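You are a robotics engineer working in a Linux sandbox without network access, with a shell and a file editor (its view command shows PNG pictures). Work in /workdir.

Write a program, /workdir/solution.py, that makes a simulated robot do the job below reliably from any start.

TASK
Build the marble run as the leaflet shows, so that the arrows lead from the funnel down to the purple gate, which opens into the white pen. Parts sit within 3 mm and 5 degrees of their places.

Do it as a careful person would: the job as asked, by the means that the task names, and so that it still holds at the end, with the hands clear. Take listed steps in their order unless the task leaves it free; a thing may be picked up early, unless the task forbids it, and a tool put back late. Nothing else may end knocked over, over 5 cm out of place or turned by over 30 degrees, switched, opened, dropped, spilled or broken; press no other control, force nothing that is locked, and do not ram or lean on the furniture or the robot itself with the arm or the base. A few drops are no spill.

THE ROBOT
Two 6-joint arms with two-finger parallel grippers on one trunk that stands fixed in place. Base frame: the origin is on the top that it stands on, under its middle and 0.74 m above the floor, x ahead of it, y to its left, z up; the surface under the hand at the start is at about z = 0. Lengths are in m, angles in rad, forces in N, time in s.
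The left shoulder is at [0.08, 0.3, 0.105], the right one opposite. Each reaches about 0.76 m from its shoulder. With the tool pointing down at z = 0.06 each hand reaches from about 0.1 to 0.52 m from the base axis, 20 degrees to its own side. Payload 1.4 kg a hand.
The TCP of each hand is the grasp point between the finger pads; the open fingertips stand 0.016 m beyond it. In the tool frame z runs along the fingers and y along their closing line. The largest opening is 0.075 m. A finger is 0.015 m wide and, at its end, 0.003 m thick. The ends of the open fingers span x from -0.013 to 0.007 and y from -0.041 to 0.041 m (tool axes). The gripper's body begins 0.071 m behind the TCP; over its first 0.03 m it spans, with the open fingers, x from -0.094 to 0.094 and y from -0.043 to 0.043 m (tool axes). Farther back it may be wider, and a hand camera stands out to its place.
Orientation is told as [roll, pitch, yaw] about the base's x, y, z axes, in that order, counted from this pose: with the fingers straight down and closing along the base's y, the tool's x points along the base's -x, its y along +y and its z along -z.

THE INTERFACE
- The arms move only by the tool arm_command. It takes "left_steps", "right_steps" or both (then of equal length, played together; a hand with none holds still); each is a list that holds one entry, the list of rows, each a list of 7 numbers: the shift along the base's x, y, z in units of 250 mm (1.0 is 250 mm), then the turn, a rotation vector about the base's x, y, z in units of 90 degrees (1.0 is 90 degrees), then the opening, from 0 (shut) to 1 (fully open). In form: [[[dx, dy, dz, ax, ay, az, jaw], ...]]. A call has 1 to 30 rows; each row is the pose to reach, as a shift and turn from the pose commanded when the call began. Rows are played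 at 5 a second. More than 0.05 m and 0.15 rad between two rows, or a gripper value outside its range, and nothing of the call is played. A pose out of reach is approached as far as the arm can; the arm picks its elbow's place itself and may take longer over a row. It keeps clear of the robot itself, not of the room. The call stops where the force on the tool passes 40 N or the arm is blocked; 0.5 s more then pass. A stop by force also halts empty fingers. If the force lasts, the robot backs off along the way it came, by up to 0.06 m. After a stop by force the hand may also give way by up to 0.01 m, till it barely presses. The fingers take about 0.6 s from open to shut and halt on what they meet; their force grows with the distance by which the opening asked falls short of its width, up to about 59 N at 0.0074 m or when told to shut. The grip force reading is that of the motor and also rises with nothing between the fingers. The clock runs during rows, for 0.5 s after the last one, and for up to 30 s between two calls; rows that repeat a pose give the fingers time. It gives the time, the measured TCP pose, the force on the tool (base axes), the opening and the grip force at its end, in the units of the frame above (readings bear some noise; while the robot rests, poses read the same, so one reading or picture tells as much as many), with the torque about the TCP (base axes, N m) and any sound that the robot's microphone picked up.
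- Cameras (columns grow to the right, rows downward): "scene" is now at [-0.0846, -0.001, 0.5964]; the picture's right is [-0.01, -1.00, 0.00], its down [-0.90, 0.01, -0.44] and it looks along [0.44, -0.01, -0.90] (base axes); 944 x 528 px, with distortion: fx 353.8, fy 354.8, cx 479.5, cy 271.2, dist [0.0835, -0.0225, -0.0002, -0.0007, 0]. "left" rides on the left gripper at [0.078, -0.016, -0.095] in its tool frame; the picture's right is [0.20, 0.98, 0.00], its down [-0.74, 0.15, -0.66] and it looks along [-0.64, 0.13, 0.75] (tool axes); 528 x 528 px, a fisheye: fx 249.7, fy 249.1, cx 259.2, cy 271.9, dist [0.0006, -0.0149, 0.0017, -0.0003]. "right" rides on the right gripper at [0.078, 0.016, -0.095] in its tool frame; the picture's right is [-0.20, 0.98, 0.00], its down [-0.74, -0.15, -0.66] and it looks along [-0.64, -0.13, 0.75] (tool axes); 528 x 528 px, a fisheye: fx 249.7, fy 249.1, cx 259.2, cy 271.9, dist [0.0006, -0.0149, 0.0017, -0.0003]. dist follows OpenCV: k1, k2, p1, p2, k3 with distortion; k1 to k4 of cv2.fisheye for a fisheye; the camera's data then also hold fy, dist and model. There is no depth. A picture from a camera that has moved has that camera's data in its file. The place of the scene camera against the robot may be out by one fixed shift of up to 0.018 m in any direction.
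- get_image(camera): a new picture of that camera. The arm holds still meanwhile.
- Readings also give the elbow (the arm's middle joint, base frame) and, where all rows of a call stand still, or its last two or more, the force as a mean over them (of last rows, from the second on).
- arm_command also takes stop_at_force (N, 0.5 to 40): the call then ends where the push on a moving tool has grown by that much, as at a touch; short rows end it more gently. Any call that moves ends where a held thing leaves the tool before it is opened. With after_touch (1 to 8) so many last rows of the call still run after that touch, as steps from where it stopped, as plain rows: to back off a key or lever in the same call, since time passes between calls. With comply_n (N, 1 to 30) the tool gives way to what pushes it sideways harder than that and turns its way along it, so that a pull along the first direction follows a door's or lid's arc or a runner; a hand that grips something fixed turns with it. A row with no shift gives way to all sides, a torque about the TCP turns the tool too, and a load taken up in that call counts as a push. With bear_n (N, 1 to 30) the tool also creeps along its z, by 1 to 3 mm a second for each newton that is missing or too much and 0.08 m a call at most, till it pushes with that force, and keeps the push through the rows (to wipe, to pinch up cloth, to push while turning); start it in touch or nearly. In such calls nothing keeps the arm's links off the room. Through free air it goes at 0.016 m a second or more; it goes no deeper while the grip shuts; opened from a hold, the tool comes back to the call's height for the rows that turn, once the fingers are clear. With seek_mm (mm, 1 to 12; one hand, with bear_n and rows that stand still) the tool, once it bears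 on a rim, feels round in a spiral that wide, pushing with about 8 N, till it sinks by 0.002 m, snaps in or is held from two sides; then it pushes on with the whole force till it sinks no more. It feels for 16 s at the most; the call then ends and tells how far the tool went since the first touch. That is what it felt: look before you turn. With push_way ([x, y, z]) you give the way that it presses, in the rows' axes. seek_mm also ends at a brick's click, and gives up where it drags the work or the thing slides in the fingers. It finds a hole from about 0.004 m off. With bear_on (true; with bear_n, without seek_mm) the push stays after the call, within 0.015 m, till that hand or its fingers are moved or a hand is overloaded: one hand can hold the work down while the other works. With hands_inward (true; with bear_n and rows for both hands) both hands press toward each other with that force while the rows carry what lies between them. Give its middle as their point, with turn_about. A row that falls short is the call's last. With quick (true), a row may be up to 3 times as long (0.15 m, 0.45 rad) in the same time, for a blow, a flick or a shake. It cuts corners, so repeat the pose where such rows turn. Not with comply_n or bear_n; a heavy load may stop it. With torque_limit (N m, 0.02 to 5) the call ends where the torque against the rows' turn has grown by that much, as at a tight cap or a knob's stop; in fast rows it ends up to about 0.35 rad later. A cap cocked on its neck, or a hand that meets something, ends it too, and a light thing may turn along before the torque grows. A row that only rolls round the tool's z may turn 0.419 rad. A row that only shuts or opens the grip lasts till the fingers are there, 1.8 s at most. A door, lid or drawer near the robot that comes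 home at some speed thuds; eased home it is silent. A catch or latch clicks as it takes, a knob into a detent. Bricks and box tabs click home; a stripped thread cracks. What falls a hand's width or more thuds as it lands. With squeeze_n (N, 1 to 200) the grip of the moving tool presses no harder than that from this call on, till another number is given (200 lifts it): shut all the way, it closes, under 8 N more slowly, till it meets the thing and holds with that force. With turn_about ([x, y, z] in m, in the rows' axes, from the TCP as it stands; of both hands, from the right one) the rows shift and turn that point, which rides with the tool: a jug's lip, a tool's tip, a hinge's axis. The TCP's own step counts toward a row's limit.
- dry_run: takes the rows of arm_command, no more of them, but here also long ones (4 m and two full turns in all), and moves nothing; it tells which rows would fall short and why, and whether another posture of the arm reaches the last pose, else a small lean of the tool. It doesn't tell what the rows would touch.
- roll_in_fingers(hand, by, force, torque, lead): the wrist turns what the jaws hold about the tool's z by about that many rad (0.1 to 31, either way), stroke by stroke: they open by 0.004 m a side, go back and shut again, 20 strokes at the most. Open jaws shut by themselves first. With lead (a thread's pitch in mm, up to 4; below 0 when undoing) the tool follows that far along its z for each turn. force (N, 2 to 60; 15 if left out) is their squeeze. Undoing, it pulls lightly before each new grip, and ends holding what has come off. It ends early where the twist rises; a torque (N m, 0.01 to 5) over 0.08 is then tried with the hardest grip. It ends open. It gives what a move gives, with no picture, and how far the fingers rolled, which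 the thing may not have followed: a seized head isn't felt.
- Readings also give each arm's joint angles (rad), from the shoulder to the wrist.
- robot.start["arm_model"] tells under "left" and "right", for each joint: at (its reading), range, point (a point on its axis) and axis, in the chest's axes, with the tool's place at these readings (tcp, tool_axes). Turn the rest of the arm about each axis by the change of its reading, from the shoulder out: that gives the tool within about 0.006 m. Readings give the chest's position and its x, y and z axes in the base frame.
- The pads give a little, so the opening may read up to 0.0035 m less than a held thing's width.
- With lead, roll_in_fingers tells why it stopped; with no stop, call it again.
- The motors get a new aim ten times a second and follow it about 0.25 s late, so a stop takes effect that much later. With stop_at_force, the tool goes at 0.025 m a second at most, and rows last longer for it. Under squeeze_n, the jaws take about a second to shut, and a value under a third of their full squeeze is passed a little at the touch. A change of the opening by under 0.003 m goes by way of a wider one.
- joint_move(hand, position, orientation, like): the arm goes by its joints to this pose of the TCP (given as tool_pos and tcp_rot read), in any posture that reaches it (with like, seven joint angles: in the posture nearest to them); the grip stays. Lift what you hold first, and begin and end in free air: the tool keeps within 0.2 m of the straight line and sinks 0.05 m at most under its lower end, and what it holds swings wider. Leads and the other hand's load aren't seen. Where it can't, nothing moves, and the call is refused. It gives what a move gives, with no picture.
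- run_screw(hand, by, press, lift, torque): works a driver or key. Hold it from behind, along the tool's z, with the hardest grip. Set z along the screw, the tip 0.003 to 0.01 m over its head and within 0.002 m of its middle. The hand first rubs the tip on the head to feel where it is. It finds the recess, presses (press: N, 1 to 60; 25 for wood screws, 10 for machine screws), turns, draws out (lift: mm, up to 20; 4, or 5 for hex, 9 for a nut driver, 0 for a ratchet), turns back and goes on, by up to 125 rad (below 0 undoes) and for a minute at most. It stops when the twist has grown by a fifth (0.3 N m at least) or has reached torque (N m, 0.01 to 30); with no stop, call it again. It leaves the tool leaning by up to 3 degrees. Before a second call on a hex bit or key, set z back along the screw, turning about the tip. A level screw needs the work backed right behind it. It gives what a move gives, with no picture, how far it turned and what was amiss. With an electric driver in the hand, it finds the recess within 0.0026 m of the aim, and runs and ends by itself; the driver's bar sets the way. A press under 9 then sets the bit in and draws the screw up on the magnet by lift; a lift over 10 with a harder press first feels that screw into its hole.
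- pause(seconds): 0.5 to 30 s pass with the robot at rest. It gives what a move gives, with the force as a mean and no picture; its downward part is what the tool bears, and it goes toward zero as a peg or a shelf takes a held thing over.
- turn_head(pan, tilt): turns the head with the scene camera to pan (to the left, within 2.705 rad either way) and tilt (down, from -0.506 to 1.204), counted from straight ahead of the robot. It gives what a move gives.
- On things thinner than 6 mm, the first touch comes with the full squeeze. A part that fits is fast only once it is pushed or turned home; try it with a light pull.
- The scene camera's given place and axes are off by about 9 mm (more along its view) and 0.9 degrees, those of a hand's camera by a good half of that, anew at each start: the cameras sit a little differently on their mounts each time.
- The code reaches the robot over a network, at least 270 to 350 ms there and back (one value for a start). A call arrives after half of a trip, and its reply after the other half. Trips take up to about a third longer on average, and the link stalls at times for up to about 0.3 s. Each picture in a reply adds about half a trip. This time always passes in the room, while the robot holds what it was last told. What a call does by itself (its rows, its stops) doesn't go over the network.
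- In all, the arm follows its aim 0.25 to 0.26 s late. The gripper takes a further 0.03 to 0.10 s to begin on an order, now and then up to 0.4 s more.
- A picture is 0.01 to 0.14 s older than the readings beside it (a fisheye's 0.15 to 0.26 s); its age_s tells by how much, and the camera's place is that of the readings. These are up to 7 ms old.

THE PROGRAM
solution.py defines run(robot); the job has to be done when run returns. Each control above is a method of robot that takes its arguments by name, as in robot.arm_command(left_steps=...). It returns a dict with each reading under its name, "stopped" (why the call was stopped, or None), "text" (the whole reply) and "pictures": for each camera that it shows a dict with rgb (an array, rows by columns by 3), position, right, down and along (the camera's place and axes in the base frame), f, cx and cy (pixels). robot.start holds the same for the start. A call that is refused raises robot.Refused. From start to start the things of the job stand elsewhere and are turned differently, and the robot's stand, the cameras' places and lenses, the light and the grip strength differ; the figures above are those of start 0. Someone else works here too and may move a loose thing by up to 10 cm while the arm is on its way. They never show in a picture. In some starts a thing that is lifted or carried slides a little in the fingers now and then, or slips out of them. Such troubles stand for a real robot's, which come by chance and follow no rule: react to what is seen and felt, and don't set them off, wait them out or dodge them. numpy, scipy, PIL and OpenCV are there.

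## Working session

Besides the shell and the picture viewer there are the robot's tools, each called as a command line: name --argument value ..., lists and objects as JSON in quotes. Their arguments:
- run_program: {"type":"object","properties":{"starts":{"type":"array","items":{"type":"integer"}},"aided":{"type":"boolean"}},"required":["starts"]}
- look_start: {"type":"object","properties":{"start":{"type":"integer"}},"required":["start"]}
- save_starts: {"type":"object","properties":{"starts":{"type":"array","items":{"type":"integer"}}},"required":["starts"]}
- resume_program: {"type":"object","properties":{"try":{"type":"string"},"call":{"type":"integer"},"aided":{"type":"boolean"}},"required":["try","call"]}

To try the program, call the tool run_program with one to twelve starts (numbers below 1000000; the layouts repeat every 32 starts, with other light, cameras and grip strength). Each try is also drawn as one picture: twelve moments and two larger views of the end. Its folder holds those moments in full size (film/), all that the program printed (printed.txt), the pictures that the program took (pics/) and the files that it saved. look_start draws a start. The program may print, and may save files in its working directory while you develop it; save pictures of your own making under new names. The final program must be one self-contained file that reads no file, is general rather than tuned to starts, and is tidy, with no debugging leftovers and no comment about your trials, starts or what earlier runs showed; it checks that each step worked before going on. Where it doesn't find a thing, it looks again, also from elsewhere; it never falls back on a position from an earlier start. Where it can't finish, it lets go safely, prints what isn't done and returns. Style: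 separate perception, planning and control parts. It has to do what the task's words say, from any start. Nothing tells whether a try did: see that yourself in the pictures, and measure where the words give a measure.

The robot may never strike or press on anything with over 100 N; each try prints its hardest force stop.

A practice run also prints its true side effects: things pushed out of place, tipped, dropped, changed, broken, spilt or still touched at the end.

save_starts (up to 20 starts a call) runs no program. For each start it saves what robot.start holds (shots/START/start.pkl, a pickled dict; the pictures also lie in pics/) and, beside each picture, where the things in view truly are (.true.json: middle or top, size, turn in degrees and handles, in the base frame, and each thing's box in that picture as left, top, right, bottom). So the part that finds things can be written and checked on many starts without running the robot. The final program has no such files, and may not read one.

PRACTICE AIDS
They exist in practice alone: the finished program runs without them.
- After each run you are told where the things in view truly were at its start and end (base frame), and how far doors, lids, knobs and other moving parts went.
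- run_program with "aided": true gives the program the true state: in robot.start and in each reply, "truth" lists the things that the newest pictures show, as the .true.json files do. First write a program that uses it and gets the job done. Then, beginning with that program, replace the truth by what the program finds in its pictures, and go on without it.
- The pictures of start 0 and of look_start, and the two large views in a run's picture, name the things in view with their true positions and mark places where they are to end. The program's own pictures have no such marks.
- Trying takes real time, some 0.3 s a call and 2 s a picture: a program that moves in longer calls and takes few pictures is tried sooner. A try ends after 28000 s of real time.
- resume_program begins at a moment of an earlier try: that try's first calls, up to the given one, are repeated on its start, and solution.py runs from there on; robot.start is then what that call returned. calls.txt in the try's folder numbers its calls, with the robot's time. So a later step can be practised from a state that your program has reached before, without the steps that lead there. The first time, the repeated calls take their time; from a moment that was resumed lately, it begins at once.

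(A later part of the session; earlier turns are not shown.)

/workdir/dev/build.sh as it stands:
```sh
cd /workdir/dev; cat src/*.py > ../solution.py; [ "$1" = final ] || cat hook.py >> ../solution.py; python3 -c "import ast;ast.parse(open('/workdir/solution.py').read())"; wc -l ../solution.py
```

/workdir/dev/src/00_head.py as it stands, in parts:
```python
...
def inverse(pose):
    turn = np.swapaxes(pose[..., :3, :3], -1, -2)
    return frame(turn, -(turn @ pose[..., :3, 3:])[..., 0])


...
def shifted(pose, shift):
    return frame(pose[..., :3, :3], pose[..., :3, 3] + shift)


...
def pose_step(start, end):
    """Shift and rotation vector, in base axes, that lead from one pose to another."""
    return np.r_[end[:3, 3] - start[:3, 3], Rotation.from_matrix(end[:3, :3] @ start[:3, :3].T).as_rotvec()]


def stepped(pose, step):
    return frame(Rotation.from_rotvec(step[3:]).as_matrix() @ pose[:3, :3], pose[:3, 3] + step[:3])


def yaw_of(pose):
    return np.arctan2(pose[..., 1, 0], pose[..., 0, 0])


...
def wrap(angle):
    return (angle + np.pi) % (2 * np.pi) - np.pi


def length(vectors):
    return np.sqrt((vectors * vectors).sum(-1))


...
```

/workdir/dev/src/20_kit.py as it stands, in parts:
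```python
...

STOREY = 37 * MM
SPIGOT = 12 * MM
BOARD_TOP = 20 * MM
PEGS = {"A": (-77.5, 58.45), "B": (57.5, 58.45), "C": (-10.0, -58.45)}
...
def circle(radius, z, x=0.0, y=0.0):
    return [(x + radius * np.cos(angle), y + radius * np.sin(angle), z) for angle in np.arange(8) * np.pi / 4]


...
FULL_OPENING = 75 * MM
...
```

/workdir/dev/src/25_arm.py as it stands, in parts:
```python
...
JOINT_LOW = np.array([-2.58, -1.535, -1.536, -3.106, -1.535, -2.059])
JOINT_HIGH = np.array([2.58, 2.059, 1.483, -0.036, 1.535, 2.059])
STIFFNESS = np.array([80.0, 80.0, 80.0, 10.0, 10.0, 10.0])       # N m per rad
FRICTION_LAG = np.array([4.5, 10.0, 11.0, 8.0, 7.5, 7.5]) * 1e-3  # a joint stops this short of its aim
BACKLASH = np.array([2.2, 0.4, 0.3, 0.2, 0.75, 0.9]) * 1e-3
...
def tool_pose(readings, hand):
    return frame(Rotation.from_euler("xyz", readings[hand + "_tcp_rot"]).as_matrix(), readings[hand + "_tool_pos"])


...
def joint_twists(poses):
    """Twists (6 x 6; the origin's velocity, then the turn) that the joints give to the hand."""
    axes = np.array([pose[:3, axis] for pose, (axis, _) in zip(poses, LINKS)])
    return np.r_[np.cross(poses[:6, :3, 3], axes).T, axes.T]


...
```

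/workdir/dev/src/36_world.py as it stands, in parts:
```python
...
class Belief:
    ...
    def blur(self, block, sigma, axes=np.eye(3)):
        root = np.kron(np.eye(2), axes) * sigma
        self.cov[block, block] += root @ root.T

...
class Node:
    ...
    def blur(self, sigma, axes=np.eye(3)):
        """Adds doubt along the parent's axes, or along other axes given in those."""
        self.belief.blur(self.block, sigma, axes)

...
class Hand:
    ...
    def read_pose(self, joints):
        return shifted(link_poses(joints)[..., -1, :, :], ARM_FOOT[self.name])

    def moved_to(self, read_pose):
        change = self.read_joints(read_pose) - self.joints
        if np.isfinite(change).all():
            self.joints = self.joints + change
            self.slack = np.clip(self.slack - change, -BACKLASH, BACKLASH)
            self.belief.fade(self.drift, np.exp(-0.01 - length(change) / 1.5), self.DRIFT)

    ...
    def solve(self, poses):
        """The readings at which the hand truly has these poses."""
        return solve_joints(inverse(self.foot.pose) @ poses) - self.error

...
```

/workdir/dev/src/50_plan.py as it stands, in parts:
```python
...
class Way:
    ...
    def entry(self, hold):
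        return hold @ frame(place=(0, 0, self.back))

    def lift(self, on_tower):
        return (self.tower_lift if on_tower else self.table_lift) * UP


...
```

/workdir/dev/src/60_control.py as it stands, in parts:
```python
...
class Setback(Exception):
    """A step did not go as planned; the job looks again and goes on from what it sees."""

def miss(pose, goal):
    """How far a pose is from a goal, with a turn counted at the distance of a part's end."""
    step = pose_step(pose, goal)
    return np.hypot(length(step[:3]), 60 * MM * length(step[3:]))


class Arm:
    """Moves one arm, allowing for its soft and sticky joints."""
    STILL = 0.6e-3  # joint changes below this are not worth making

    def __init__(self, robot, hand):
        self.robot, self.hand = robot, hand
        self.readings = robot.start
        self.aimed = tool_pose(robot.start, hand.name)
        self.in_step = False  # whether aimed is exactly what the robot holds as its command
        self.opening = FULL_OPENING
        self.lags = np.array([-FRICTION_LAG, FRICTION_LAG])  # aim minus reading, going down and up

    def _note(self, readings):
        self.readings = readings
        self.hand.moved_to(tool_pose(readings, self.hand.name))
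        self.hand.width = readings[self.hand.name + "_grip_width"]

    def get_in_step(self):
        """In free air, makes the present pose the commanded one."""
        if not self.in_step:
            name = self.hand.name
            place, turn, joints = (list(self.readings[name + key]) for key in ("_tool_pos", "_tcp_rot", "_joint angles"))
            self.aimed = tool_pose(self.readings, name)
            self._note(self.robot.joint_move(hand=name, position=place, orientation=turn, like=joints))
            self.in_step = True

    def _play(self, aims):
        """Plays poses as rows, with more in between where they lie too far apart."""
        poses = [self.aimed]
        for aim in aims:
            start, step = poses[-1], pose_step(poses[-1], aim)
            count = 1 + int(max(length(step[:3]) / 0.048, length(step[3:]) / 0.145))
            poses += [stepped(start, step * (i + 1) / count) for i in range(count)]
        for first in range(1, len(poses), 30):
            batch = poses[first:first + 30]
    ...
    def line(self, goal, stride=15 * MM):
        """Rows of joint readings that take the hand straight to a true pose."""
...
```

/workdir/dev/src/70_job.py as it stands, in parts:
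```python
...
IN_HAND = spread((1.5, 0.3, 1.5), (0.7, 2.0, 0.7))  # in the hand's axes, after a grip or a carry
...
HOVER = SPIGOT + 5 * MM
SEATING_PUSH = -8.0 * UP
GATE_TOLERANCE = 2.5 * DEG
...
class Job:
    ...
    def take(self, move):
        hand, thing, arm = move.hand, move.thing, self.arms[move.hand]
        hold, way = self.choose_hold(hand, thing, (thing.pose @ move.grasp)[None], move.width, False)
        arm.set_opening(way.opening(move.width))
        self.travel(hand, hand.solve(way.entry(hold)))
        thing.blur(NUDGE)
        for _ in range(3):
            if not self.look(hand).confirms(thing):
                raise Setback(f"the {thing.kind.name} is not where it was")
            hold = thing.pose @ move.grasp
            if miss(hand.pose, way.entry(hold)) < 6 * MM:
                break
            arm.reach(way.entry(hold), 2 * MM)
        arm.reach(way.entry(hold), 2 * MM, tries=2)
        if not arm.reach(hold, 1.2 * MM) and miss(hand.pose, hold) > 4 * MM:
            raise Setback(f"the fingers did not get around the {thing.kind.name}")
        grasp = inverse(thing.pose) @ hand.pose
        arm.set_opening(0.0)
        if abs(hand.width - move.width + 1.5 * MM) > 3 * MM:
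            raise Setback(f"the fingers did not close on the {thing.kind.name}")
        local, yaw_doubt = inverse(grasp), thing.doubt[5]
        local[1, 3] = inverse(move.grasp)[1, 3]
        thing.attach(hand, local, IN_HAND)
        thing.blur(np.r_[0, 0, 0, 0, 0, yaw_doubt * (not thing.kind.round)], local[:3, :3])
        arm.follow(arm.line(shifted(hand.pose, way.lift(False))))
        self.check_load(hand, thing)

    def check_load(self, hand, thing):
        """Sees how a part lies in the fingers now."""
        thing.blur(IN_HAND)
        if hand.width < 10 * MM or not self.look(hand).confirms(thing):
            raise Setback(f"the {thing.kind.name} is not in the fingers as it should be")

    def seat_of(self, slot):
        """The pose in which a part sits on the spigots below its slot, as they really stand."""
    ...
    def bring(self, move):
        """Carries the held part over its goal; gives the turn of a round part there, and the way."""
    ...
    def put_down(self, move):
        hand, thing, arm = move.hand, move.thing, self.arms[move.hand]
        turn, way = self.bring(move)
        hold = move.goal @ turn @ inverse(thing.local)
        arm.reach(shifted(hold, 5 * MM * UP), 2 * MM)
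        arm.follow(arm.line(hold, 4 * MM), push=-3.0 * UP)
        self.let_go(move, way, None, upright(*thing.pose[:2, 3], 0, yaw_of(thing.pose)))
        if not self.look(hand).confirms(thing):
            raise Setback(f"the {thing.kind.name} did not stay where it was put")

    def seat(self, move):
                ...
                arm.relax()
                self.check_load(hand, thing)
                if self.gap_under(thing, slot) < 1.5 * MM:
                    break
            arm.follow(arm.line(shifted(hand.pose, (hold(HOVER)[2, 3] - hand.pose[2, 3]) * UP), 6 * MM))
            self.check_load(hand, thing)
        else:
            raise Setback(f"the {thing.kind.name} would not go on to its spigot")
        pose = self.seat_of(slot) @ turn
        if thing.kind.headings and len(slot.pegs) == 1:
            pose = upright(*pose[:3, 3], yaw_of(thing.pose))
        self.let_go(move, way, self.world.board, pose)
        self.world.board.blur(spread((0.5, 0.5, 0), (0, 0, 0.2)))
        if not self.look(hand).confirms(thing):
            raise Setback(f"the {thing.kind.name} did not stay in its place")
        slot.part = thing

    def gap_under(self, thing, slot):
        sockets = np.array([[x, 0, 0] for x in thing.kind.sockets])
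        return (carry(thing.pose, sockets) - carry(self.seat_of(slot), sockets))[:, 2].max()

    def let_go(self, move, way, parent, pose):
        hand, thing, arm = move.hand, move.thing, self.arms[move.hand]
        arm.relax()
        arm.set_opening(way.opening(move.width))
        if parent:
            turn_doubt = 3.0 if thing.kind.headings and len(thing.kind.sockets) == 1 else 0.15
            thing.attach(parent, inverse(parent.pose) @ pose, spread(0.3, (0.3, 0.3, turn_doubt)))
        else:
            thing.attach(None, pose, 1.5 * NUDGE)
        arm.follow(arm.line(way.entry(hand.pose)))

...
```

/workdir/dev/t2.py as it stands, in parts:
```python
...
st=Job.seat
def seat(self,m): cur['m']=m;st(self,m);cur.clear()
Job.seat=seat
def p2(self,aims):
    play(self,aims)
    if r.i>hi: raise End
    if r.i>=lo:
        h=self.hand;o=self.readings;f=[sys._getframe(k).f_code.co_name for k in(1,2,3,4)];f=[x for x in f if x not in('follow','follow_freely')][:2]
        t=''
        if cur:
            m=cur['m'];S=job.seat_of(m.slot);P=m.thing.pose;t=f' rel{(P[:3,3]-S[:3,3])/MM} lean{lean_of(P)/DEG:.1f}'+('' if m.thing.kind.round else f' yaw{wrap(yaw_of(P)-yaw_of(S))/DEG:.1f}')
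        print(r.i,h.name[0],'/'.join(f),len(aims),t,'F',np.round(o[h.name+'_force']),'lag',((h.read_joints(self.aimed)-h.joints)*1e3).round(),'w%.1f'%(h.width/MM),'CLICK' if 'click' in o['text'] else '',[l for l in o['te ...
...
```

```bash
cd /workdir/dev; python3 - <<'E'
import re
p='src/60_control.py';s=open(p).read()
i=s.index('def miss(');s=s[:i]+'''def miss(pose, goal):
    """How far a pose is from a goal, with a turn counted at the distance of a part's end."""
    step = pose_step(pose, goal)
    return np.hypot(length(step[:3]), 60 * MM * length(step[3:]))


class Arm:
    """Moves one arm, allowing for its soft and sticky joints.

    A joint's aim is its wanted reading, plus its friction lag the way it goes, plus a learnt bias.
    """
    STILL = 0.4e-3  # joint changes below this are not worth making
    SCATTER = np.array([1.0, 2.0, 1.5, 5.0, 3.0, 2.0]) * 1e-3  # of a joint's small steps; more on reversing
    SUBSETS = np.array(list(itertools.product((False, True), repeat=6)))

    def __init__(self, robot, hand):
        self.robot, self.hand = robot, hand
        self.readings = robot.start
        self.aimed = tool_pose(robot.start, hand.name)
        self.in_step = False  # whether aimed is exactly what the robot holds as its command
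        self.opening = FULL_OPENING
        self.way, self.bias = np.zeros(6), np.zeros(6)

    def _note(self, readings):
        self.readings = readings
        self.hand.moved_to(tool_pose(readings, self.hand.name))
        self.hand.width = readings[self.hand.name + "_grip_width"]

    def get_in_step(self):
        """In free air, makes the present pose the commanded one."""
        if not self.in_step:
            name = self.hand.name
            place, turn, joints = (list(self.readings[name + key]) for key in ("_tool_pos", "_tcp_rot", "_joint angles"))
            self.aimed = tool_pose(self.readings, name)
            self._note(self.robot.joint_move(hand=name, position=place, orientation=turn, like=joints))
            self.in_step = True

    def _play(self, aims):
        """Plays poses as rows, with more in between where they lie too far apart."""
        poses = [self.aimed]
        for aim in aims:
            start, step = poses[-1], pose_step(poses[-1], aim)
            count = 1 + int(max(length(step[:3]) / 0.048, length(step[3:]) / 0.145))
            poses += [stepped(start, step * (i + 1) / count) for i in range(count)]
        for first in range(1, len(poses), 30):
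            batch = poses[first:first + 30]
            rows = [[*(pose_step(self.aimed, pose) / np.repeat([0.25, np.pi / 2], 3)).tolist(), self.opening / FULL_OPENING]
                    for pose in batch]
            self._note(self.robot.arm_command(**{self.hand.name + "_steps": [rows]}))
            self.aimed = batch[-1]
            if self.readings["stopped"] or any(words in self.readings["text"] for words in ("out of reach", "would meet")):
                self.aimed, self.in_step = tool_pose(self.readings, self.hand.name), False
                self.way, self.bias = np.zeros(6), np.zeros(6)
                raise Setback(f"the {self.hand.name} arm stopped short: {self.readings['stopped'] or 'out of reach'}")

    def follow(self, path, push=None):
        """Leads the arm along rows of joint readings: through free air, or to end with a push (N, base axes)."""
        joints, aims = self.hand.joints, []
        for row in path:
            moving = np.abs(row - joints) > self.STILL
            self.bias = self.bias * np.exp(-max(length(row - joints) - 0.02, 0) / 0.3)
            self.way, joints = np.where(moving, np.sign(row - joints), self.way), np.where(moving, row, joints)
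            aims.append(row + self.bias + self.way * FRICTION_LAG)
        if push is not None:
            links = self.hand.links(path[-1])
            give = joint_twists(links).T @ np.r_[push, np.cross(links[-1, :3, 3], push)] / STIFFNESS
            aims += [aims[-1] + share * give for share in (0.5, 1.0)]
        self._play(self.hand.read_pose(np.array(aims + aims[-1:])))
        if push is None:
            self.bias = np.clip(aims[-1] - self.hand.joints - self.way * FRICTION_LAG, -0.05, 0.05)

    def _through_slack(self, path):
        hand = self.hand
        return path + hand.slack - np.clip(hand.slack - (path - hand.joints), -BACKLASH, BACKLASH)

    def straight(self, goal, stride=15 * MM, push=None):
        """Takes the hand straight to a true pose."""
        hand, start = self.hand, self.hand.pose
        step, count = pose_step(start, goal), 1 + int(miss(start, goal) / stride)
        path = hand.solve(np.array([stepped(start, step * (i + 1) / count) for i in range(count)]))
        if not (np.minimum(path - JOINT_LOW, JOINT_HIGH - path) > 0).all():
            raise Setback(f"the {hand.name} hand cannot go straight to its aim")
        self.follow(self._through_slack(path), push)

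    def nudge(self, pose, goal, weights):
        """A small step that takes a pose riding on the hand toward a goal; False if none is worth making.

        Only those joints move that gain more than their scatter costs; weights rate shifts and turns.
        """
        hand = self.hand
        twists = joint_twists(hand.links(hand.joints))
        effects = weights[:, None] * np.r_[twists[:3] + np.cross(twists[3:].T, pose[:3, 3]).T, twists[3:]]
        wanted = weights * pose_step(pose, goal)
        options = effects * self.SUBSETS[:, None]
        steps = np.linalg.solve(np.swapaxes(options, 1, 2) @ options + 1e-4 * np.eye(6), (wanted @ options)[..., None])[..., 0]
        scatter = self.SCATTER * self.SUBSETS * np.where(steps * self.way < 0, 1.5, 1.0)
        step = steps[(length(wanted - steps @ effects.T) ** 2 + (scatter ** 2 * length(effects.T) ** 2).sum(1)).argmin()]
        if np.abs(step).max() <= self.STILL:
            return False
        self.way[3:] *= step[3:] != 0
        count = 1 + int(length(twists[:3] @ step + np.cross(twists[3:] @ step, pose[:3, 3])) / (2.5 * MM))
        self.follow(self._through_slack(hand.joints + np.linspace(0, step, count + 1)[1:]))
        return True

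    def reach(self, goal, tolerance, weights=np.array([1, 1, 1, 0.05, 0.05, 0.05]), local=np.eye(4), tries=5):
        """Takes a pose that rides on the hand straight to a goal, and corrects what is left."""
        if miss(self.hand.pose @ local, goal) > 5 * MM:
            self.straight(goal @ inverse(local))
        for _ in range(tries):
            pose = self.hand.pose @ local
            if length(weights * pose_step(pose, goal)) < tolerance or not self.nudge(pose, goal, weights):
                break

    def relax(self):
        """Takes the push off whatever the hand touches, without moving it."""
        self.way = np.zeros(6)
        self.follow([self.hand.joints], push=np.zeros(3))

    def set_opening(self, opening):
        if abs(opening - self.opening) > 3 * MM:
            self.opening = opening
            self._play([self.aimed])


'''
open(p,'w').write(s)
p='src/25_arm.py';s=open(p).read()
s=s.replace('FRICTION_LAG = np.array([4.5, 10.0, 11.0, 8.0, 7.5, 7.5]) * 1e-3  # a joint stops this short of its aim','FRICTION_LAG = np.array([4.0, 9.5, 4.0, 4.5, 4.5, 6.0]) * 1e-3   # a joint stops at least this short of its aim')
open(p,'w').write(s)
p='src/20_kit.py';s=open(p).read()
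s=s.replace('STOREY = 37 * MM\nSPIGOT = 12 * MM\nBOARD_TOP = 20 * MM','STOREY = 38 * MM\nSPIGOT = 11 * MM\nFIRST_FOOT = 21 * MM').replace('BOARD_TOP','FIRST_FOOT')
open(p,'w').write(s)
p='src/70_job.py';s=open(p).read()
s=s.replace('follow_freely','follow')
s=s.replace('''        arm.reach(way.entry(hold), 2 * MM, tries=2)
        if not arm.reach(hold, 1.2 * MM) and miss(hand.pose, hold) > 4 * MM:
''','''        arm.reach(way.entry(hold), 3 * MM, tries=2)
        arm.reach(hold, 1.5 * MM)
        if miss(hand.pose, hold) > 5 * MM:
''')
s=s.replace('arm.follow(arm.line(shifted(hand.pose, way.lift(False))))','arm.straight(shifted(hand.pose, way.lift(False)))')
s=s.replace('arm.follow(arm.line(hold, 4 * MM), push=-3.0 * UP)','arm.straight(hold, 4 * MM, push=-3.0 * UP)')
s=s.replace('arm.follow(arm.line(way.entry(hand.pose)))','arm.straight(way.entry(hand.pose))')
i=s.index('    def seat(self');j=s.index('        pose = self.seat_of(slot) @ turn\n        if thing.kind.headings')
s=s[:i]+'''    def lower_on(self, arm, thing, seat, weights):
        """Lowers a part in small steps, kept over its spigots, till it is on them; False where it meets a rim."""
        bias, owed, waited = arm.bias, 0.0, 0
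        for _ in range(30):
            *aside, height = thing.pose[:3, 3] - seat[:3, 3]
            if height < SPIGOT - 4.5 * MM:
                return True
            if owed > 7 * MM:
                break
            astray = np.hypot(length(np.array(aside)), weights[5] * wrap(yaw_of(thing.pose) - yaw_of(seat)))
            if astray > 0.7 * MM and height > SPIGOT - 0.5 * MM and waited < 4 and arm.nudge(
                    thing.pose, shifted(seat, max(height, SPIGOT + 1.5 * MM) * UP), weights):
                waited += 1
            else:
                arm.nudge(thing.pose, shifted(seat, (height - 2 * MM) * UP), np.r_[1, 1, 1.5, weights[3:]])
                owed, waited = max(0.0, 0.8 * owed + thing.pose[2, 3] - seat[2, 3] - height + 2 * MM), 0
        arm.bias = bias
        return False

    def seat(self, move):
        hand, thing, slot, arm = move.hand, move.thing, move.slot, self.arms[move.hand]
        turn, way = self.bring(move)
        weights = np.array([1, 1, 0.4, 0.03, 0.03, 0.012 if thing.kind.round else max(0.03, *thing.kind.sockets)])
        for aside in SEAT_SEARCH:
            for _ in range(3):
                arm.reach(shifted(self.seat_of(slot) @ turn, HOVER * UP), 1.0 * MM, weights, thing.local)
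                self.check_load(hand, thing, 0.5)
                if length(weights * pose_step(thing.pose, shifted(self.seat_of(slot) @ turn, HOVER * UP))) < 1.8 * MM:
                    break
            seat = shifted(self.seat_of(slot) @ turn, aside)
            if self.lower_on(arm, thing, seat, weights):
                arm.straight(seat @ inverse(thing.local), 4 * MM, push=SEATING_PUSH)
                arm.relax()
                self.check_load(hand, thing)
                if self.gap_under(thing, slot) < 1.5 * MM:
                    break
            arm.straight(shifted(hand.pose, (seat[2, 3] + HOVER + 2 * MM - thing.pose[2, 3]) * UP), 6 * MM)
            self.check_load(hand, thing)
        else:
            raise Setback(f"the {thing.kind.name} would not go on to its spigot")
'''+s[j:]
s=s.replace('''    def check_load(self, hand, thing):
        """Sees how a part lies in the fingers now."""
        thing.blur(IN_HAND)''','''    def check_load(self, hand, thing, doubt=1.0):
        """Sees how a part lies in the fingers now."""
        thing.blur(doubt * IN_HAND)''')
s=s.replace('SEATING_PUSH = -8.0 * UP','SEATING_PUSH = -20.0 * UP\nSEAT_SEARCH = MM * np.array([(0, 0, 0), (0, 0, 0)] + circle(1.6, 0)[::2])')
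s=s.replace('if owed > 7 * MM','if owed > 5.5 * MM')
open(p,'w').write(s)
E
sed -i 's/follow_freely/follow/g' t2.py; bash build.sh; python3 t2.py 10_0 0 0 | head -3
```

```text
1970 ../solution.py
End()
```

run_program --starts '[0,5]' --aided true

```text
start 0: the program ran to its end; ended at 355 s after 234 calls; force stops 0; side effects: mr gate is still touched; picture: runs/012_start0/film.png
truly, at the start (base frame, m): marble run board middle [0.409, 0.011, 0.016], turned -90.0 degrees; purple gate middle [0.108, -0.06, 0.025], turned 97.0 degrees; blue chute middle [0.23, -0.31, 0.025], turned -85.0 degrees; green chute middle [0.481, 0.296, 0.025], turned -90.0 degrees; yellow chute middle [0.427, -0.27, 0.025], turned -99.0 degrees; red chute middle [0.369, 0.327, 0.025], turned -83.0 degrees; tower tube middle [0.252, 0.074, 0.025], turned -151.0 degrees; tower tube middle [0.232, 0.314, 0.025], turned -108.0 degrees; tower tube middle [0.3, 0.188, 0.025], turned -142.0 degrees; tower tube middle [0.281, 0.525, 0.025], turned -119.0 degrees; tower tube middle [0.333, -0.289, 0.025], turned 19.0 degrees; tower tube middle [0.584, -0.241, 0.025], turned 7.0 degrees; marble funnel middle [0.368, -0.533, 0.021], turned 22.0 degrees; tower roof middle [0.424, 0.513, 0.021], turned 10.0 degrees; tower roof middle [0.309, -0.374, 0.021], turned -176.0 degrees; marble middle [0.629, -0.33, 0.012], turned -90.0 degrees
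truly, at the end (base frame, m): marble run board middle [0.409, 0.011, 0.016], turned -90.0 degrees; purple gate middle [0.35, 0.018, 0.046], turned -90.0 degrees; blue chute middle [0.23, -0.31, 0.025], turned -85.0 degrees; green chute middle [0.481, 0.296, 0.025], turned -90.0 degrees; yellow chute middle [0.427, -0.27, 0.025], turned -99.0 degrees; red chute middle [0.369, 0.327, 0.025], turned -83.0 degrees; tower tube middle [0.252, 0.074, 0.025], turned -151.0 degrees; tower tube middle [0.232, 0.314, 0.025], turned -108.0 degrees; tower tube middle [0.468, 0.088, 0.046], turned -143.0 degrees; tower tube middle [0.281, 0.525, 0.025], turned -119.0 degrees; tower tube middle [0.467, -0.047, 0.046], turned 50.0 degrees; marble funnel middle [0.368, -0.533, 0.021], turned 22.0 degrees; tower roof middle [0.424, 0.513, 0.021], turned 10.0 degrees; tower roof middle [0.309, -0.374, 0.021], turned -176.0 degrees; marble run leaflet middle [0.63, 0.076, 0.133], turned -90.0 degrees
Traceback (most recent call last):
  File "solution.py", line 1968, in run
    try: _run(_Rec(robot))
         ~~~~^^^^^^^^^^^^^
  File "solution.py", line 1949, in run
    Job(robot).run()
    ~~~~~~~~~~~~~~^^
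  File "solution.py", line 1944, in run
    self.advance(slots)
    ~~~~~~~~~~~~^^^^^^^
  File "solution.py", line 1936, in advance
    self.seat(move)
    ~~~~~~~~~^^^^^^
  File "solution.py", line 1888, in seat
    self.check_load(hand, thing)
    ~~~~~~~~~~~~~~~^^^^^^^^^^^^^
  File "solution.py", line 1820, in check_load
    raise Setback(f"the {thing.kind.name} is not in the fingers as it should be")
<run_path>.Setback: the gate is not in the fingers as it should be

cpu 30

start 5: the program ran to its end; ended at 1025 s after 685 calls; force stops 0; side effects: mr yellow is still touched; picture: runs/012_start5/film.png
truly, at the start (base frame, m): marble run board middle [0.213, -0.057, 0.016], turned -180.0 degrees; purple gate middle [0.434, -0.206, 0.025], turned 86.0 degrees; blue chute middle [0.326, -0.263, 0.025], turned 84.0 degrees; green chute middle [0.422, 0.132, 0.025], turned 89.0 degrees; yellow chute middle [0.422, -0.071, 0.025], turned -107.0 degrees; red chute middle [0.429, 0.281, 0.025], turned 167.0 degrees; tower tube middle [0.27, 0.218, 0.025], turned 17.0 degrees; tower tube middle [0.095, 0.163, 0.025], turned 107.0 degrees; tower tube middle [0.343, 0.18, 0.025], turned 69.0 degrees; tower tube middle [0.262, 0.307, 0.025], turned 128.0 degrees; tower tube middle [0.22, -0.265, 0.025], turned 52.0 degrees; tower tube middle [0.219, -0.384, 0.025], turned -11.0 degrees; marble funnel middle [0.415, -0.48, 0.021], turned -118.0 degrees; tower roof middle [0.345, 0.492, 0.021], turned 137.0 degrees; tower roof middle [0.442, -0.332, 0.021], turned 97.0 degrees; marble middle [0.629, -0.38, 0.012], turned -90.0 degrees
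truly, at the end (base frame, m): marble run board middle [0.213, -0.057, 0.016], turned -180.0 degrees; purple gate middle [0.219, 0.002, 0.046], turned -179.0 degrees; blue chute middle [0.189, -0.056, 0.084], turned 60.0 degrees; green chute middle [0.223, -0.115, 0.122], turned 180.0 degrees; yellow chute middle [0.257, -0.059, 0.176], turned -59.0 degrees; red chute middle [0.429, 0.281, 0.025], turned 167.0 degrees; tower tube middle [0.222, 0.003, 0.122], turned -43.0 degrees; tower tube middle [0.095, 0.163, 0.025], turned 107.0 degrees; tower tube middle [0.291, -0.115, 0.084], turned 23.0 degrees; tower tube middle [0.156, -0.115, 0.16], turned 24.0 degrees; tower tube middle [0.291, -0.114, 0.046], turned 97.0 degrees; tower tube middle [0.156, -0.115, 0.046], turned 93.0 degrees; marble funnel middle [0.415, -0.48, 0.021], turned -118.0 degrees; tower roof middle [0.345, 0.492, 0.021], turned 137.0 degrees; tower roof middle [0.442, -0.332, 0.021], turned 97.0 degrees; marble run leaflet middle [0.624, -0.03, 0.133], turned -90.0 degrees
Traceback (most recent call last):
  File "solution.py", line 1968, in run
    try: _run(_Rec(robot))
         ~~~~^^^^^^^^^^^^^
  File "solution.py", line 1949, in run
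    Job(robot).run()
    ~~~~~~~~~~~~~~^^
  File "solution.py", line 1944, in run
    self.advance(slots)
    ~~~~~~~~~~~~^^^^^^^
  File "solution.py", line 1936, in advance
    self.seat(move)
    ~~~~~~~~~^^^^^^
  File "solution.py", line 1894, in seat
    raise Setback(f"the {thing.kind.name} would not go on to its spigot")
<run_path>.Setback: the yellow chute would not go on to its spigot

cpu 62
```

```bash
cd /workdir/dev; python3 t2.py 12_0 0 400 2>&1 | grep -v "travel\|look_at\|unfold\|set_opening/look" | cut -c1-170 | head -150
```

```text
23 r straight/reach 6  F [0. 0. 0.] lag [ -1.  11.   7. -11.   2.   3.] w74.9  
24 r set_opening/take 1  F [-1. -0.  3.] lag [ -2.  11.   7. -11.   3.   3.] w42.5  
25 r straight/take 5  F [ 0. -0. -2.] lag [ -5. -11. -11.   5.   3.   4.] w42.5  
28   look sup0.66 rel[-0.2 -3.2 32.6] lean0.7 [[-6.1, 0.8, -0.0], [-5.8, 0.8, 0.0]] [[0.052, 0.104]]
29 r straight/reach 3  rel[ 0.3  0.3 17. ] lean0.2 F [3. 2. 0.] lag [ 4. -2. -9.  1.  4. -5.] w42.5  
30   look sup0.63 rel[ 0.8  0.9 16.2] lean0.9 [[-5.7, 0.7, -0.4], [-5.8, 0.8, 0.0]] [[0.036, 0.088]]
31 r nudge/lower_on 2  rel[-0.4 -0.2 15.9] lean1.1 F [ 0. -0. -1.] lag [ 4. -2. -9.  4.  1.  5.] w42.5  
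32 r nudge/lower_on 2  rel[-0.2 -0.  15.9] lean1.0 F [-2. -1. -2.] lag [ 5. -1. -3. -7. -0.  1.] w42.5  
33 r nudge/lower_on 2  rel[ 0.8  0.6 16.2] lean0.7 F [4. 2. 1.] lag [  3.  -2.   7. -12.   2.   1.] w42.5  
34 r nudge/lower_on 2  rel[-1.3 -0.7 12.1] lean1.2 F [-0.  0. -1.] lag [ 4. -5. -6. -1.  1.  0.] w42.5  
35 r nudge/lower_on 2  rel[ 0.2  0.5 15.8] lean0.8 F [-1. -0. -1.] lag [ 3. -5. -5. -8.  1. -0.] w42.5  
36 r nudge/lower_on 2  rel[-0.8 -0.2 13.7] lean1.1 F [6. 3. 2.] lag [ 3. -6.  2. -6.  1. 10.] w42.5  
37 r nudge/lower_on 2  rel[-0.2 -0.4 14.4] lean1.0 F [-2. -2. -1.] lag [ 4. -6. -6. -7.  1.  4.] w42.5  
38 r nudge/lower_on 2  rel[ 1.2  1.2 14.8] lean0.5 F [2. 2. 1.] lag [  3.  -4.   7. -11.   1.  -5.] w42.5  
39 r nudge/lower_on 2  rel[-0.9 -0.4 10.4] lean1.1 F [ 4.  3. -0.] lag [ 2. -8. -1. -1.  1.  5.] w42.5  
40 r nudge/lower_on 2  rel[ 0.6  0.5 10.5] lean0.7 F [2. 2. 1.] lag [ 2. -7.  5. -9.  1. -0.] w42.5  
41 r straight/seat 3  rel[ 1.2  0.9 16.8] lean0.9 F [-3. -2. -1.] lag [ 4.  9. -7.  5. -2. -2.] w42.5  
42   look sup0.66 rel[ 1.8  1.3 16.9] lean1.8 [[-5.5, 1.5, -0.7], [-5.8, 0.8, 0.0]] [[0.037, 0.088]]
43 r nudge/reach 2  rel[-0.2  0.  17.1] lean2.1 F [-3. -2. -1.] lag [ 4. -9.  2. -2. -2. -2.] w42.5  
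44   look sup0.65 rel[ 0.6  0.5 17.2] lean2.0 [[-5.6, 0.8, -0.4], [-5.9, 0.8, 0.0]] [[0.037, 0.089]]
45 r nudge/lower_on 2  rel[-0.4  0.3 17.9] lean2.1 F [-3. -2. -2.] lag [ 3. -7.  1. -2. -2. -2.] w42.5  
46 r nudge/lower_on 2  rel[ 0.8  0.7 18.3] lean1.8 F [3. 1. 2.] lag [  3.  -8.  10. -12.  -0.   6.] w42.5  
47 r nudge/lower_on 2  rel[-0.8 -0.4 15.3] lean2.3 F [-1. -1. -2.] lag [  4. -12.   4.  -4.  -1.   7.] w42.5  
48 r nudge/lower_on 2  rel[-0.8 -0.4 16.3] lean2.2 F [-2. -2.  0.] lag [ 4. -9. -9. -4. -1. -0.] w42.5  
49 r nudge/lower_on 2  rel[ 1.3  0.9 20.2] lean1.6 F [-1.  1. -1.] lag [ 4. -9.  3. -9. -1.  0.] w42.5  
50 r nudge/lower_on 2  rel[-0.5 -0.3 14.7] lean2.1 F [4. 2. 1.] lag [  3. -14.  -4.   4.  -0.   1.] w42.5  
51 r nudge/lower_on 2  rel[-0.3 -0.1 14.7] lean2.1 F [1. 1. 0.] lag [  3. -15.   6. -11.  -0.   1.] w42.5  
52 r nudge/lower_on 2  rel[ 1.3  1.  15. ] lean1.7 F [4. 1. 2.] lag [  3. -16.  16. -14.  -1.   2.] w42.5  
53 r nudge/lower_on 2  rel[-2.3 -0.9 10.8] lean2.2 F [3. 2. 0.] lag [  2. -12.  -7.   3.  -0.   2.] w42.5  
54 r nudge/lower_on 3  rel[ 0.2  0.3 14.4] lean1.6 F [-0. -1. -1.] lag [  3. -12. -12.   1.  -1.   8.] w42.5  
55 r nudge/lower_on 2  rel[-0.7 -0.3 13.8] lean1.8 F [-1. -1. -1.] lag [  2. -12.  -0.  -2.  -0.   2.] w42.5  
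56 r straight/seat 2  rel[-1.1 -0.5 14.6] lean2.1 F [-2. -2. -2.] lag [  3.   8. -15.  10.  -2.   0.] w42.5  
57   look sup0.66 rel[-0.6 -0.4 14.3] lean2.1 [[-5.9, 0.9, -0.3], [-5.9, 0.7, 0.0]] [[0.034, 0.086]]
58 r nudge/reach 2  rel[ 1.   0.8 18.6] lean1.6 F [-4. -2. -1.] lag [ 3. 11. -6.  1. -0. -3.] w42.5  
59 r nudge/reach 2  rel[-0.9 -0.5 16.1] lean2.1 F [-1. -2. -1.] lag [ 3.  9.  0. -1. -1.  0.] w42.5  
60 r nudge/reach 2  rel[ 0.9  0.7 18.5] lean1.8 F [-4. -2. -2.] lag [ 4.  6.  2. -5. -2. -1.] w42.5  
61 r nudge/reach 2  rel[-0.9 -0.1 14.8] lean2.2 F [1. 2. 1.] lag [ 2.  7. -0.  2. -1.  1.] w42.5  
62 r nudge/reach 2  rel[-0.7 -0.4 14.9] lean2.2 F [-2. -2. -0.] lag [  3.   7. -12.   1.  -3.   3.] w42.5  
63   look sup0.66 rel[ 0.1 -0.  14.8] lean2.2 [[-6.2, 0.3, 0.2], [-5.9, 0.7, 0.0]] [[0.035, 0.086]]
64 r nudge/lower_on 2  rel[ 2.5  0.8 17.5] lean1.7 F [-5. -2. -2.] lag [  2.  13. -12.   5.  -1.   6.] w42.5  
65 r nudge/lower_on 2  rel[ 2.6  0.7 17.7] lean1.7 F [1. 1. 0.] lag [ 2. 11.  2.  3. -1.  2.] w42.5  
66 r nudge/lower_on 2  rel[ 1.3  0.1 16.1] lean2.1 F [-1. -0. -0.] lag [ 2.  8.  5. -1.  0.  0.] w42.5  
67 r nudge/lower_on 2  rel[ 0.6 -0.5 14.7] lean2.3 F [1. 0. 0.] lag [ 2. 14. -1.  1. -2.  0.] w42.5  
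68 r nudge/lower_on 2  rel[ 1.  -0.3 14.3] lean2.3 F [-4. -3. -1.] lag [ 2.  9. -8. -2. -1.  2.] w42.5  
69 r nudge/lower_on 2  rel[ 1.  -0.3 14.3] lean2.3 F [-4. -2. -3.] lag [  2.   9. -10.  -2.  -1.   2.] w42.5  
70 r nudge/lower_on 2  rel[ 3.4  1.3 16.9] lean1.9 F [2. 1. 1.] lag [ 2.  6.  1. -4. -2.  2.] w42.5  
71 r nudge/lower_on 2  rel[-0.7 -1.3 12.2] lean2.6 F [ 3.  2. -1.] lag [  2. -14.  -8.   3.  -1.   2.] w42.5  
72 r nudge/lower_on 3  rel[ 1.5  0.1 12.1] lean2.1 F [-0.  0. -0.] lag [  3. -13.  -2.  -8.  -2.   1.] w42.5  
73 r nudge/lower_on 2  rel[ 2.3  0.6 12.4] lean1.9 F [3. 1. 1.] lag [  3. -14.   7. -13.  -2.   1.] w42.5  
74 r nudge/lower_on 2  rel[ 0.8 -0.4  9.4] lean2.2 F [4. 3. 1.] lag [  4. -16.  -1.  -3.  -2.   1.] w42.5  
75 r nudge/lower_on 2  rel[1.5 0.1 8.9] lean2.2 F [-3. -1. -2.] lag [  3. -20.  10. -18.  -2.  -0.] w42.5  
76 r nudge/lower_on 2  rel[1.7 0.2 9. ] lean2.1 F [2. 2. 1.] lag [  3. -18.  16. -24.  -2.  -0.] w42.5  
77 r straight/seat 3  rel[ 1.1 -0.4 17.1] lean2.2 F [-4. -2. -2.] lag [ -2.  10. -19.   9.  -2.  -1.] w42.5  
78   look sup0.64 rel[ 1.7  0.7 17.3] lean2.1 [[-5.7, 1.0, -0.3], [-5.9, 0.6, 0.0]] [[0.037, 0.089]]
79 r nudge/reach 2  rel[-1.   0.8 17. ] lean2.3 F [-5. -3. -3.] lag [-4. 13. -9. -0. -2. -6.] w42.5  
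80 r nudge/reach 2  rel[-0.5 -0.1 17.1] lean2.4 F [-4. -2. -1.] lag [-4. 11. -5. -3. -3. -7.] w42.5  
81   look sup0.60 rel[ 0.1  0.6 17.2] lean2.3 [[-6.0, 0.8, -0.4], [-5.9, 0.6, 0.0]] [[0.037, 0.089]]
82 r nudge/lower_on 2  rel[-0.5  0.6 17. ] lean2.2 F [-2. -1. -0.] lag [ -5.  17. -16.   3.   0.  -8.] w42.5  
83 r nudge/lower_on 2  rel[ 3.1  2.1 20.5] lean1.6 F [-3. -1. -1.] lag [-2. 10. -5. -3. -0. -3.] w42.5  
84 r nudge/lower_on 3  rel[ 0.3  1.3 17.9] lean2.3 F [4. 3. 1.] lag [ -1. -17.   6.  -4.   4.   9.] w42.5  
85 r nudge/lower_on 2  rel[ 0.6  1.5 16.7] lean2.2 F [4. 2. 1.] lag [ -1. -16.   7.  -8.   0.  -8.] w42.5  
86 r nudge/lower_on 2  rel[-1.9  0.5 13.5] lean2.8 F [-1. -0. -2.] lag [ -1. -16.   1.  -3.   0.  -5.] w42.5  
87 r nudge/lower_on 2  rel[ 1.7  2.4 19.1] lean1.9 F [3. 2. 1.] lag [-0.  8.  3. -7. -1.  5.] w42.5  
88 r nudge/lower_on 2  rel[ 1.3  2.1 19.1] lean2.0 F [2. 1. 0.] lag [ -0. -17.  20.  -9.  -2.  -3.] w42.5  
89 r nudge/lower_on 2  rel[ 0.5  1.6 18.3] lean2.2 F [4. 3. 0.] lag [ -1. -22.  22.  -9.  -2.  -3.] w42.5  
90 r nudge/lower_on 2  rel[-3.6 -1.1 13. ] lean3.3 F [4. 2. 1.] lag [  0. -22.   9. -10.  -2. -10.] w42.5  
91 r nudge/lower_on 3  rel[-0.8  1.3 15.3] lean2.6 F [-3. -2. -1.] lag [ -1.   8. -12.  -3.   0.  -3.] w42.5  
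92 r nudge/lower_on 2  rel[ 1.4  2.1 17.5] lean2.0 F [-2. -1. -1.] lag [-1.  8. -7. -3. -1.  6.] w42.5  
93 r nudge/lower_on 2  rel[ 1.2  2.1 17.7] lean2.1 F [ 2.  2. -0.] lag [ -2. -16.   9.  -4.  -1.   1.] w42.5  
94 r nudge/lower_on 2  rel[-2.6 -0.1 14.5] lean2.7 F [5. 2. 1.] lag [  0. -13. -10.   2.  -2.  -6.] w42.5  
95 r nudge/lower_on 3  rel[ 1.   1.9 14.9] lean1.9 F [2. 2. 0.] lag [  0. -12.  -3.  -6.  -2.  -0.] w42.5  
96 r nudge/lower_on 2  rel[-0.   1.1 14. ] lean2.1 F [5. 4. 1.] lag [ -1. -14.  -4.  -1.   0.   2.] w42.5  
97 r nudge/lower_on 2  rel[ 0.4  1.6 14. ] lean2.0 F [ 4.  3. -0.] lag [ -0. -16.   6. -14.  -0.  -5.] w42.5  
98 r nudge/lower_on 2  rel[-0.3  1.2 11.8] lean2.2 F [5. 2. 0.] lag [ -1. -15.   3.  -5.  -1.   1.] w42.5  
99 r nudge/lower_on 2  rel[ 0.4  1.6 11.8] lean2.0 F [ 1.  2. -0.] lag [ -1. -13.   8. -13.  -1.  -0.] w42.5  
100 r nudge/lower_on 2  rel[ 1.5  2.3 12.2] lean1.8 F [3. 2. 1.] lag [ -2. -16.  21. -20.  -0.   1.] w42.5  
101 r straight/seat 2  rel[ 1.8  2.6 18.4] lean1.7 F [-3. -2. -1.] lag [ -3.  12. -14.   3.  -2.   0.] w42.5  
102   look sup0.59 rel[ 2.6  2.7 18.1] lean1.5 [[-5.7, 0.2, -0.5], [-5.9, 0.6, 0.0]] [[0.038, 0.09]]
103 r nudge/reach 3  rel[ 2.1  1.2 18. ] lean1.3 F [1. 2. 0.] lag [-3. -6. -2.  5. -2.  7.] w42.5  
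104 r nudge/reach 3  rel[ 1.5  0.4 17.9] lean1.5 F [ 0.  1. -0.] lag [-2. -7.  8.  0. -2. -0.] w42.5  
105 r nudge/reach 2  rel[ 0.4  0.1 16.9] lean1.8 F [3. 2. 1.] lag [-2. -7. 10. -1. -2. -4.] w42.5  
106 r nudge/reach 2  rel[-0.7 -1.1 15.1] lean2.0 F [2. 1. 1.] lag [-2. -6.  4.  1.  1.  1.] w42.5  
107 r nudge/reach 2  rel[-1.1 -1.3 15.2] lean2.2 F [-2. -1. -2.] lag [-1. -6. -8. -2. -0. -6.] w42.5  
108   look sup0.65 rel[ 0.  -0.7 15.3] lean1.3 [[-6.4, 0.9, -0.3], [-5.9, 0.6, 0.0]] [[0.035, 0.087]]
109 r nudge/lower_on 2  rel[-1.8 -0.7 14.8] lean1.4 F [-5. -4. -3.] lag [ 8. -6. -3. -1. -2.  2.] w42.5  
110 r nudge/lower_on 2  rel[-2.4  0.4 15.2] lean1.3 F [ 2.  1. -0.] lag [ 6. -3. -7.  3. -1. -8.] w42.5  
111 r nudge/lower_on 2  rel[-2.6 -0.4 15.7] lean1.4 F [-2. -2. -1.] lag [ 7. -6. -1. -5. -1.  7.] w42.5  
112 r nudge/lower_on 2  rel[-0.1  1.8 19.6] lean0.7 F [-2. -2. -2.] lag [ 5. -5.  1. -6. -0.  5.] w42.5  
113 r nudge/lower_on 3  rel[-2.6 -0.4 15.5] lean1.4 F [2. 2. 0.] lag [ 5. -6.  2. -4. -1.  8.] w42.5  
114 r nudge/lower_on 2  rel[-2.1 -0.7 15.5] lean1.3 F [-2. -2. -0.] lag [  5.  -5. -10.  -3.  -2.   1.] w42.5  
115 r nudge/lower_on 2  rel[-1.6 -0.2 16.4] lean1.1 F [-2. -1. -2.] lag [  5.  -3. -13.  -1.   1. -10.] w42.5  
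116 r nudge/lower_on 2  rel[-0.1  1.3 17.8] lean0.7 F [2. 1. 0.] lag [  5.  -4.   8. -10.  -1.  -7.] w42.5  
117 r nudge/lower_on 2  rel[-0.7  0.9 17.1] lean0.8 F [3. 0. 1.] lag [  4. -11.  16.  -8.  -1.   1.] w42.5  
118 r nudge/lower_on 2  rel[-0.9  0.7 16.8] lean0.9 F [3. 1. 1.] lag [  4. -15.  20.  -7.  -1.   4.] w42.5  
119 r nudge/lower_on 2  rel[-1.7  0.2 15.5] lean1.1 F [3. 2. 1.] lag [  4. -17.  17.  -5.  -1.   6.] w42.5  
120 r nudge/lower_on 2  rel[-1.8  0.2 15.6] lean1.1 F [3. 1. 1.] lag [  4. -20.  30. -20.  -1.  -0.] w42.5  
121 r nudge/lower_on 2  rel[-2.9 -0.4 11.2] lean1.3 F [4. 1. 1.] lag [  3. -16.  16. -13.  -1.   8.] w42.5  
122 r nudge/lower_on 2  rel[-2.  -0.5 11.2] lean1.2 F [4. 2. 1.] lag [  4. -16.   3.  -6.  -1.   2.] w42.5  
123 r nudge/lower_on 2  rel[-1.8  0.3 11.3] lean1.1 F [4. 2. 0.] lag [  4. -16.  -2.  -3.  -3.  -9.] w42.5  
124 r nudge/lower_on 2  rel[-1.1  0.6  9.4] lean0.9 F [5. 2. 0.] lag [  4. -16.   6.  -5.  -2.   6.] w42.5  
125 r nudge/lower_on 2  rel[-1.1  0.4  9. ] lean0.9 F [5. 2. 1.] lag [  3. -14.   8.   2.  -1.   6.] w42.5  
126 r nudge/lower_on 2  rel[-1.1  0.3  8.8] lean0.8 F [4. 2. 1.] lag [  3. -11.   8.   7.  -2.  -2.] w42.5  
127 r nudge/lower_on 2  rel[-0.9  0.1  8. ] lean0.7 F [6. 4. 2.] lag [ 3. -9.  5. 15.  2. -5.] w42.5  
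128 r nudge/lower_on 2  rel[-1.   0.2  7.5] lean0.7 F [ 2.  0. -0.] lag [  3. -10.  10.  15.   4. -10.] w42.5  
129 r nudge/lower_on 2  rel[-1.2  0.3  7. ] lean0.7 F [-2. -3. -2.] lag [  2. -10.  14.  17.   2. -12.] w42.5  
130 r nudge/lower_on 2  rel[-1.4  0.2  6.1] lean0.8 F [5. 2. 0.] lag [ 3. -9. 15. 21.  3. -5.] w42.5  
131 r straight/seat 5  rel[-3.6 -0.9 -3.5] lean0.6 F [ 0.  1. 17.] lag [ -2. 102.  76.  78.  -2.  -9.] w42.5  
132 r relax/seat 4  rel[-1.4  0.5 -0. ] lean0.2 F [0. 0. 1.] lag [-1.  6. 12. 23.  3. -2.] w42.5  
133   look sup0.67 rel[0.3 0.5 0.4] lean0.7 [[-5.4, 1.3, -0.2], [-5.9, 0.6, 0.0]] [[0.021, 0.072]]
134 r relax/let_go 4  rel[-0.6 -0.1  0.4] lean0.7 F [-0.  0. -0.] lag [-0.  6. -0. 22.  1. -5.] w42.5  
135 r set_opening/let_go 1  rel[-2.9 -1.5  0.1] lean1.3 F [ 0. -0.  1.] lag [-0.  7. -1. 12.  2. -5.] w74.4  
136 r straight/let_go 6  rel[ 0. -0. -0.] lean0.0 F [-1. -0. -2.] lag [  0. -21.  -7.   2.   2.  -4.] w74.4  
137   look sup0.94 rel[0.  0.1 0. ] lean0.1 [[-6.1, 1.0, -0.6], [-6.1, 0.9, 0.0]] [[0.021, 0.07]]
152 l straight/reach 6  F [-0.  1.  0.] lag [ -5.   6.  13. -11.  -5.  -4.] w75.1  
153 l set_opening/take 1  F [-0.  0.  2.] lag [-5.  6.  9. -9. -5. -4.] w42.4  
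154 l straight/take 5  F [-0. -1. -2.] lag [ -0.  -8. -17.   9.  -4.  -3.] w42.4  
157   look sup0.79 rel[-1.1  2.3 30.3] lean0.5 [[-5.9, 0.3, -0.3], [-7.1, 0.9, 0.0]] [[0.051, 0.101]]
158 l straight/reach 2  rel[ 1.7 -0.8 17.3] lean0.3 F [-0.  0.  1.] lag [-5.  8.  2. -1.  8. -5.] w42.4  
159 l nudge/reach 3  rel[-3.2  1.8 11.7] lean0.9 F [-3.  2. -1.] lag [-5.  6. -8.  0.  6.  1.] w42.4  
160 l nudge/reach 4  rel[ 1.4 -1.3 17.9] lean0.2 F [-2.  2. -1.] lag [-3.  6. -7. -3.  3. -1.] w42.4  
161 l nudge/reach 3  rel[ 1.4 -0.8 17.2] lean0.1 F [-0.  1.  0.] lag [-3.  4.  7. -3.  4. -7.] w42.4  
162 l nudge/reach 2  rel[-0.8 -0.1 14.7] lean0.4 F [ 2. -1.  1.] lag [-2.  5.  4. -2.  4. -2.] w42.4  
163   look sup0.80 rel[-0.8  0.  14.6] lean0.4 [[-6.7, 0.9, -0.0], [-7.0, 0.9, 0.0]] [[0.035, 0.085]]
164 l nudge/lower_on 2  rel[-1.   0.3 14.3] lean0.5 F [1. 0. 1.] lag [ -2.   4.   3.  -2.   2. -10.] w42.4  
165 l nudge/lower_on 2  rel[-0.5  0.2 14.4] lean0.4 F [-1.  1.  0.] lag [ -3.   4.  -8.  -0.   3. -10.] w42.4  
166 l nudge/lower_on 2  rel[-0.5  0.1 14.4] lean0.4 F [-0.  0. -0.] lag [ -2.  12. -12.   0.   2.  -5.] w42.4  
167 l nudge/lower_on 2  rel[-0.2 -0.2 13.2] lean0.6 F [-4.  2. -0.] lag [ -1.  12. -10.  -3.   3.  -4.] w42.4  
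168 l nudge/lower_on 2  rel[-0.5 -0.3 11.8] lean0.8 F [-4.  1. -2.] lag [ -0.  14. -10.  -3.   1. -12.] w42.4  
169 l nudge/lower_on 2  rel[-0.3  0.3 10.1] lean1.1 F [-3.  2. -1.] lag [-1. 13. -9. -3.  2. -8.] w42.4  
170 l nudge/lower_on 2  rel[-0.  -0.3  8.6] lean1.1 F [-2.  1. -1.] lag [-2. 14. -8. -1.  4.  4.] w42.4  
171 l nudge/lower_on 2  rel[ 0.1 -0.3  5.7] lean1.3 F [-3.  2. -1.] lag [-2. 11. -8.  2.  3. -0.] w42.4  
172 l straight/seat 5  rel[-1.   0.4 -4. ] lean0.9 F [ 1. -1. 19.] lag [ 5. 85. 82. 64.  1.  8.] w42.4  
173 l relax/seat 4  rel[ 0.4 -0.4 -0.4] lean0.1 F [-5.  4. -1.] lag [ 3. 12. -9. 10.  1.  1.] w42.4  
174   look sup0.85 rel[ 0.7 -0.6 -0.2] lean0.1 [[-6.3, 0.4, -0.8], [-7.1, 0.9, 0.0]] [[0.021, 0.07]]
175 l relax/let_go 4  rel[ 1.  -0.7  0.1] lean0.1 F [-1.  1. -0.] lag [ 1. -2.  1. -2.  1.  1.] w42.4  
176 l set_opening/let_go 1  rel[ 1.3 -0.5  0.1] lean0.1 F [-3.  1. -0.] lag [ 0. -2.  2. -2.  2.  2.] w74.6  
177 l straight/let_go 6  rel[0. 0. 0.] lean0.0 F [ 2. -2. -1.] lag [  2. -15. -11.   7.  -4.  -8.] w74.6  
178   look sup0.99 rel[ 0.1 -0.  -0.1] lean0.1 [[-6.8, 0.9, -0.7], [-6.9, 0.9, 0.0]] [[0.021, 0.07]]
183 l straight/reach 6  F [ 0. -0.  1.] lag [-7. 10.  8. -5. 10. 11.] w74.6  
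184 l set_opening/take 1  F [ 0. -2.  3.] lag [-6.  8.  8. -5.  7.  7.] w43.0  
185 l straight/take 5  F [-0.  2. -3.] lag [ -0. -15. -18.  12.  -4.  -4.] w43.0  
189 l straight/reach 5  F [-0. -1.  2.] lag [ -1.   6.  15. -13.   5.  -4.] w43.0  
190 l nudge/reach 3  F [ 0.  0. -0.] lag [-0.  9. 10. -5.  1. -1.] w43.0  
191 l straight/put_down 5  F [ 0. -2.  6.] lag [  2.  18.  23. -11.   2.  -3.] w43.0  
192 l relax/let_go 4  F [ 2. -2.  2.] lag [ 5.  0.  8. -6. -1. -1.] w43.0  
193 l set_opening/let_go 1  F [-0. -1.  0.] lag [ 4.  0.  8. -6. -1. -1.] w73.5  
194 l straight/let_go 5  F [ 0.  0. -2.] lag [ -5. -14.  -9.   4.   3.   9.] w73.5  
200 r nudge/reach 3  F [ 0. -0.  1.] lag [ 4.  6. 11. -7. -3.  2.] w74.4  
201 r straight/reach 5  F [-0.  1.  0.] lag [ -6.  10.   6. -10.   8.   9.] w74.4  
202 r set_opening/take 1  F [-1.  1.  3.] lag [-7. 10.  6. -9.  8. 10.] w42.9  
```

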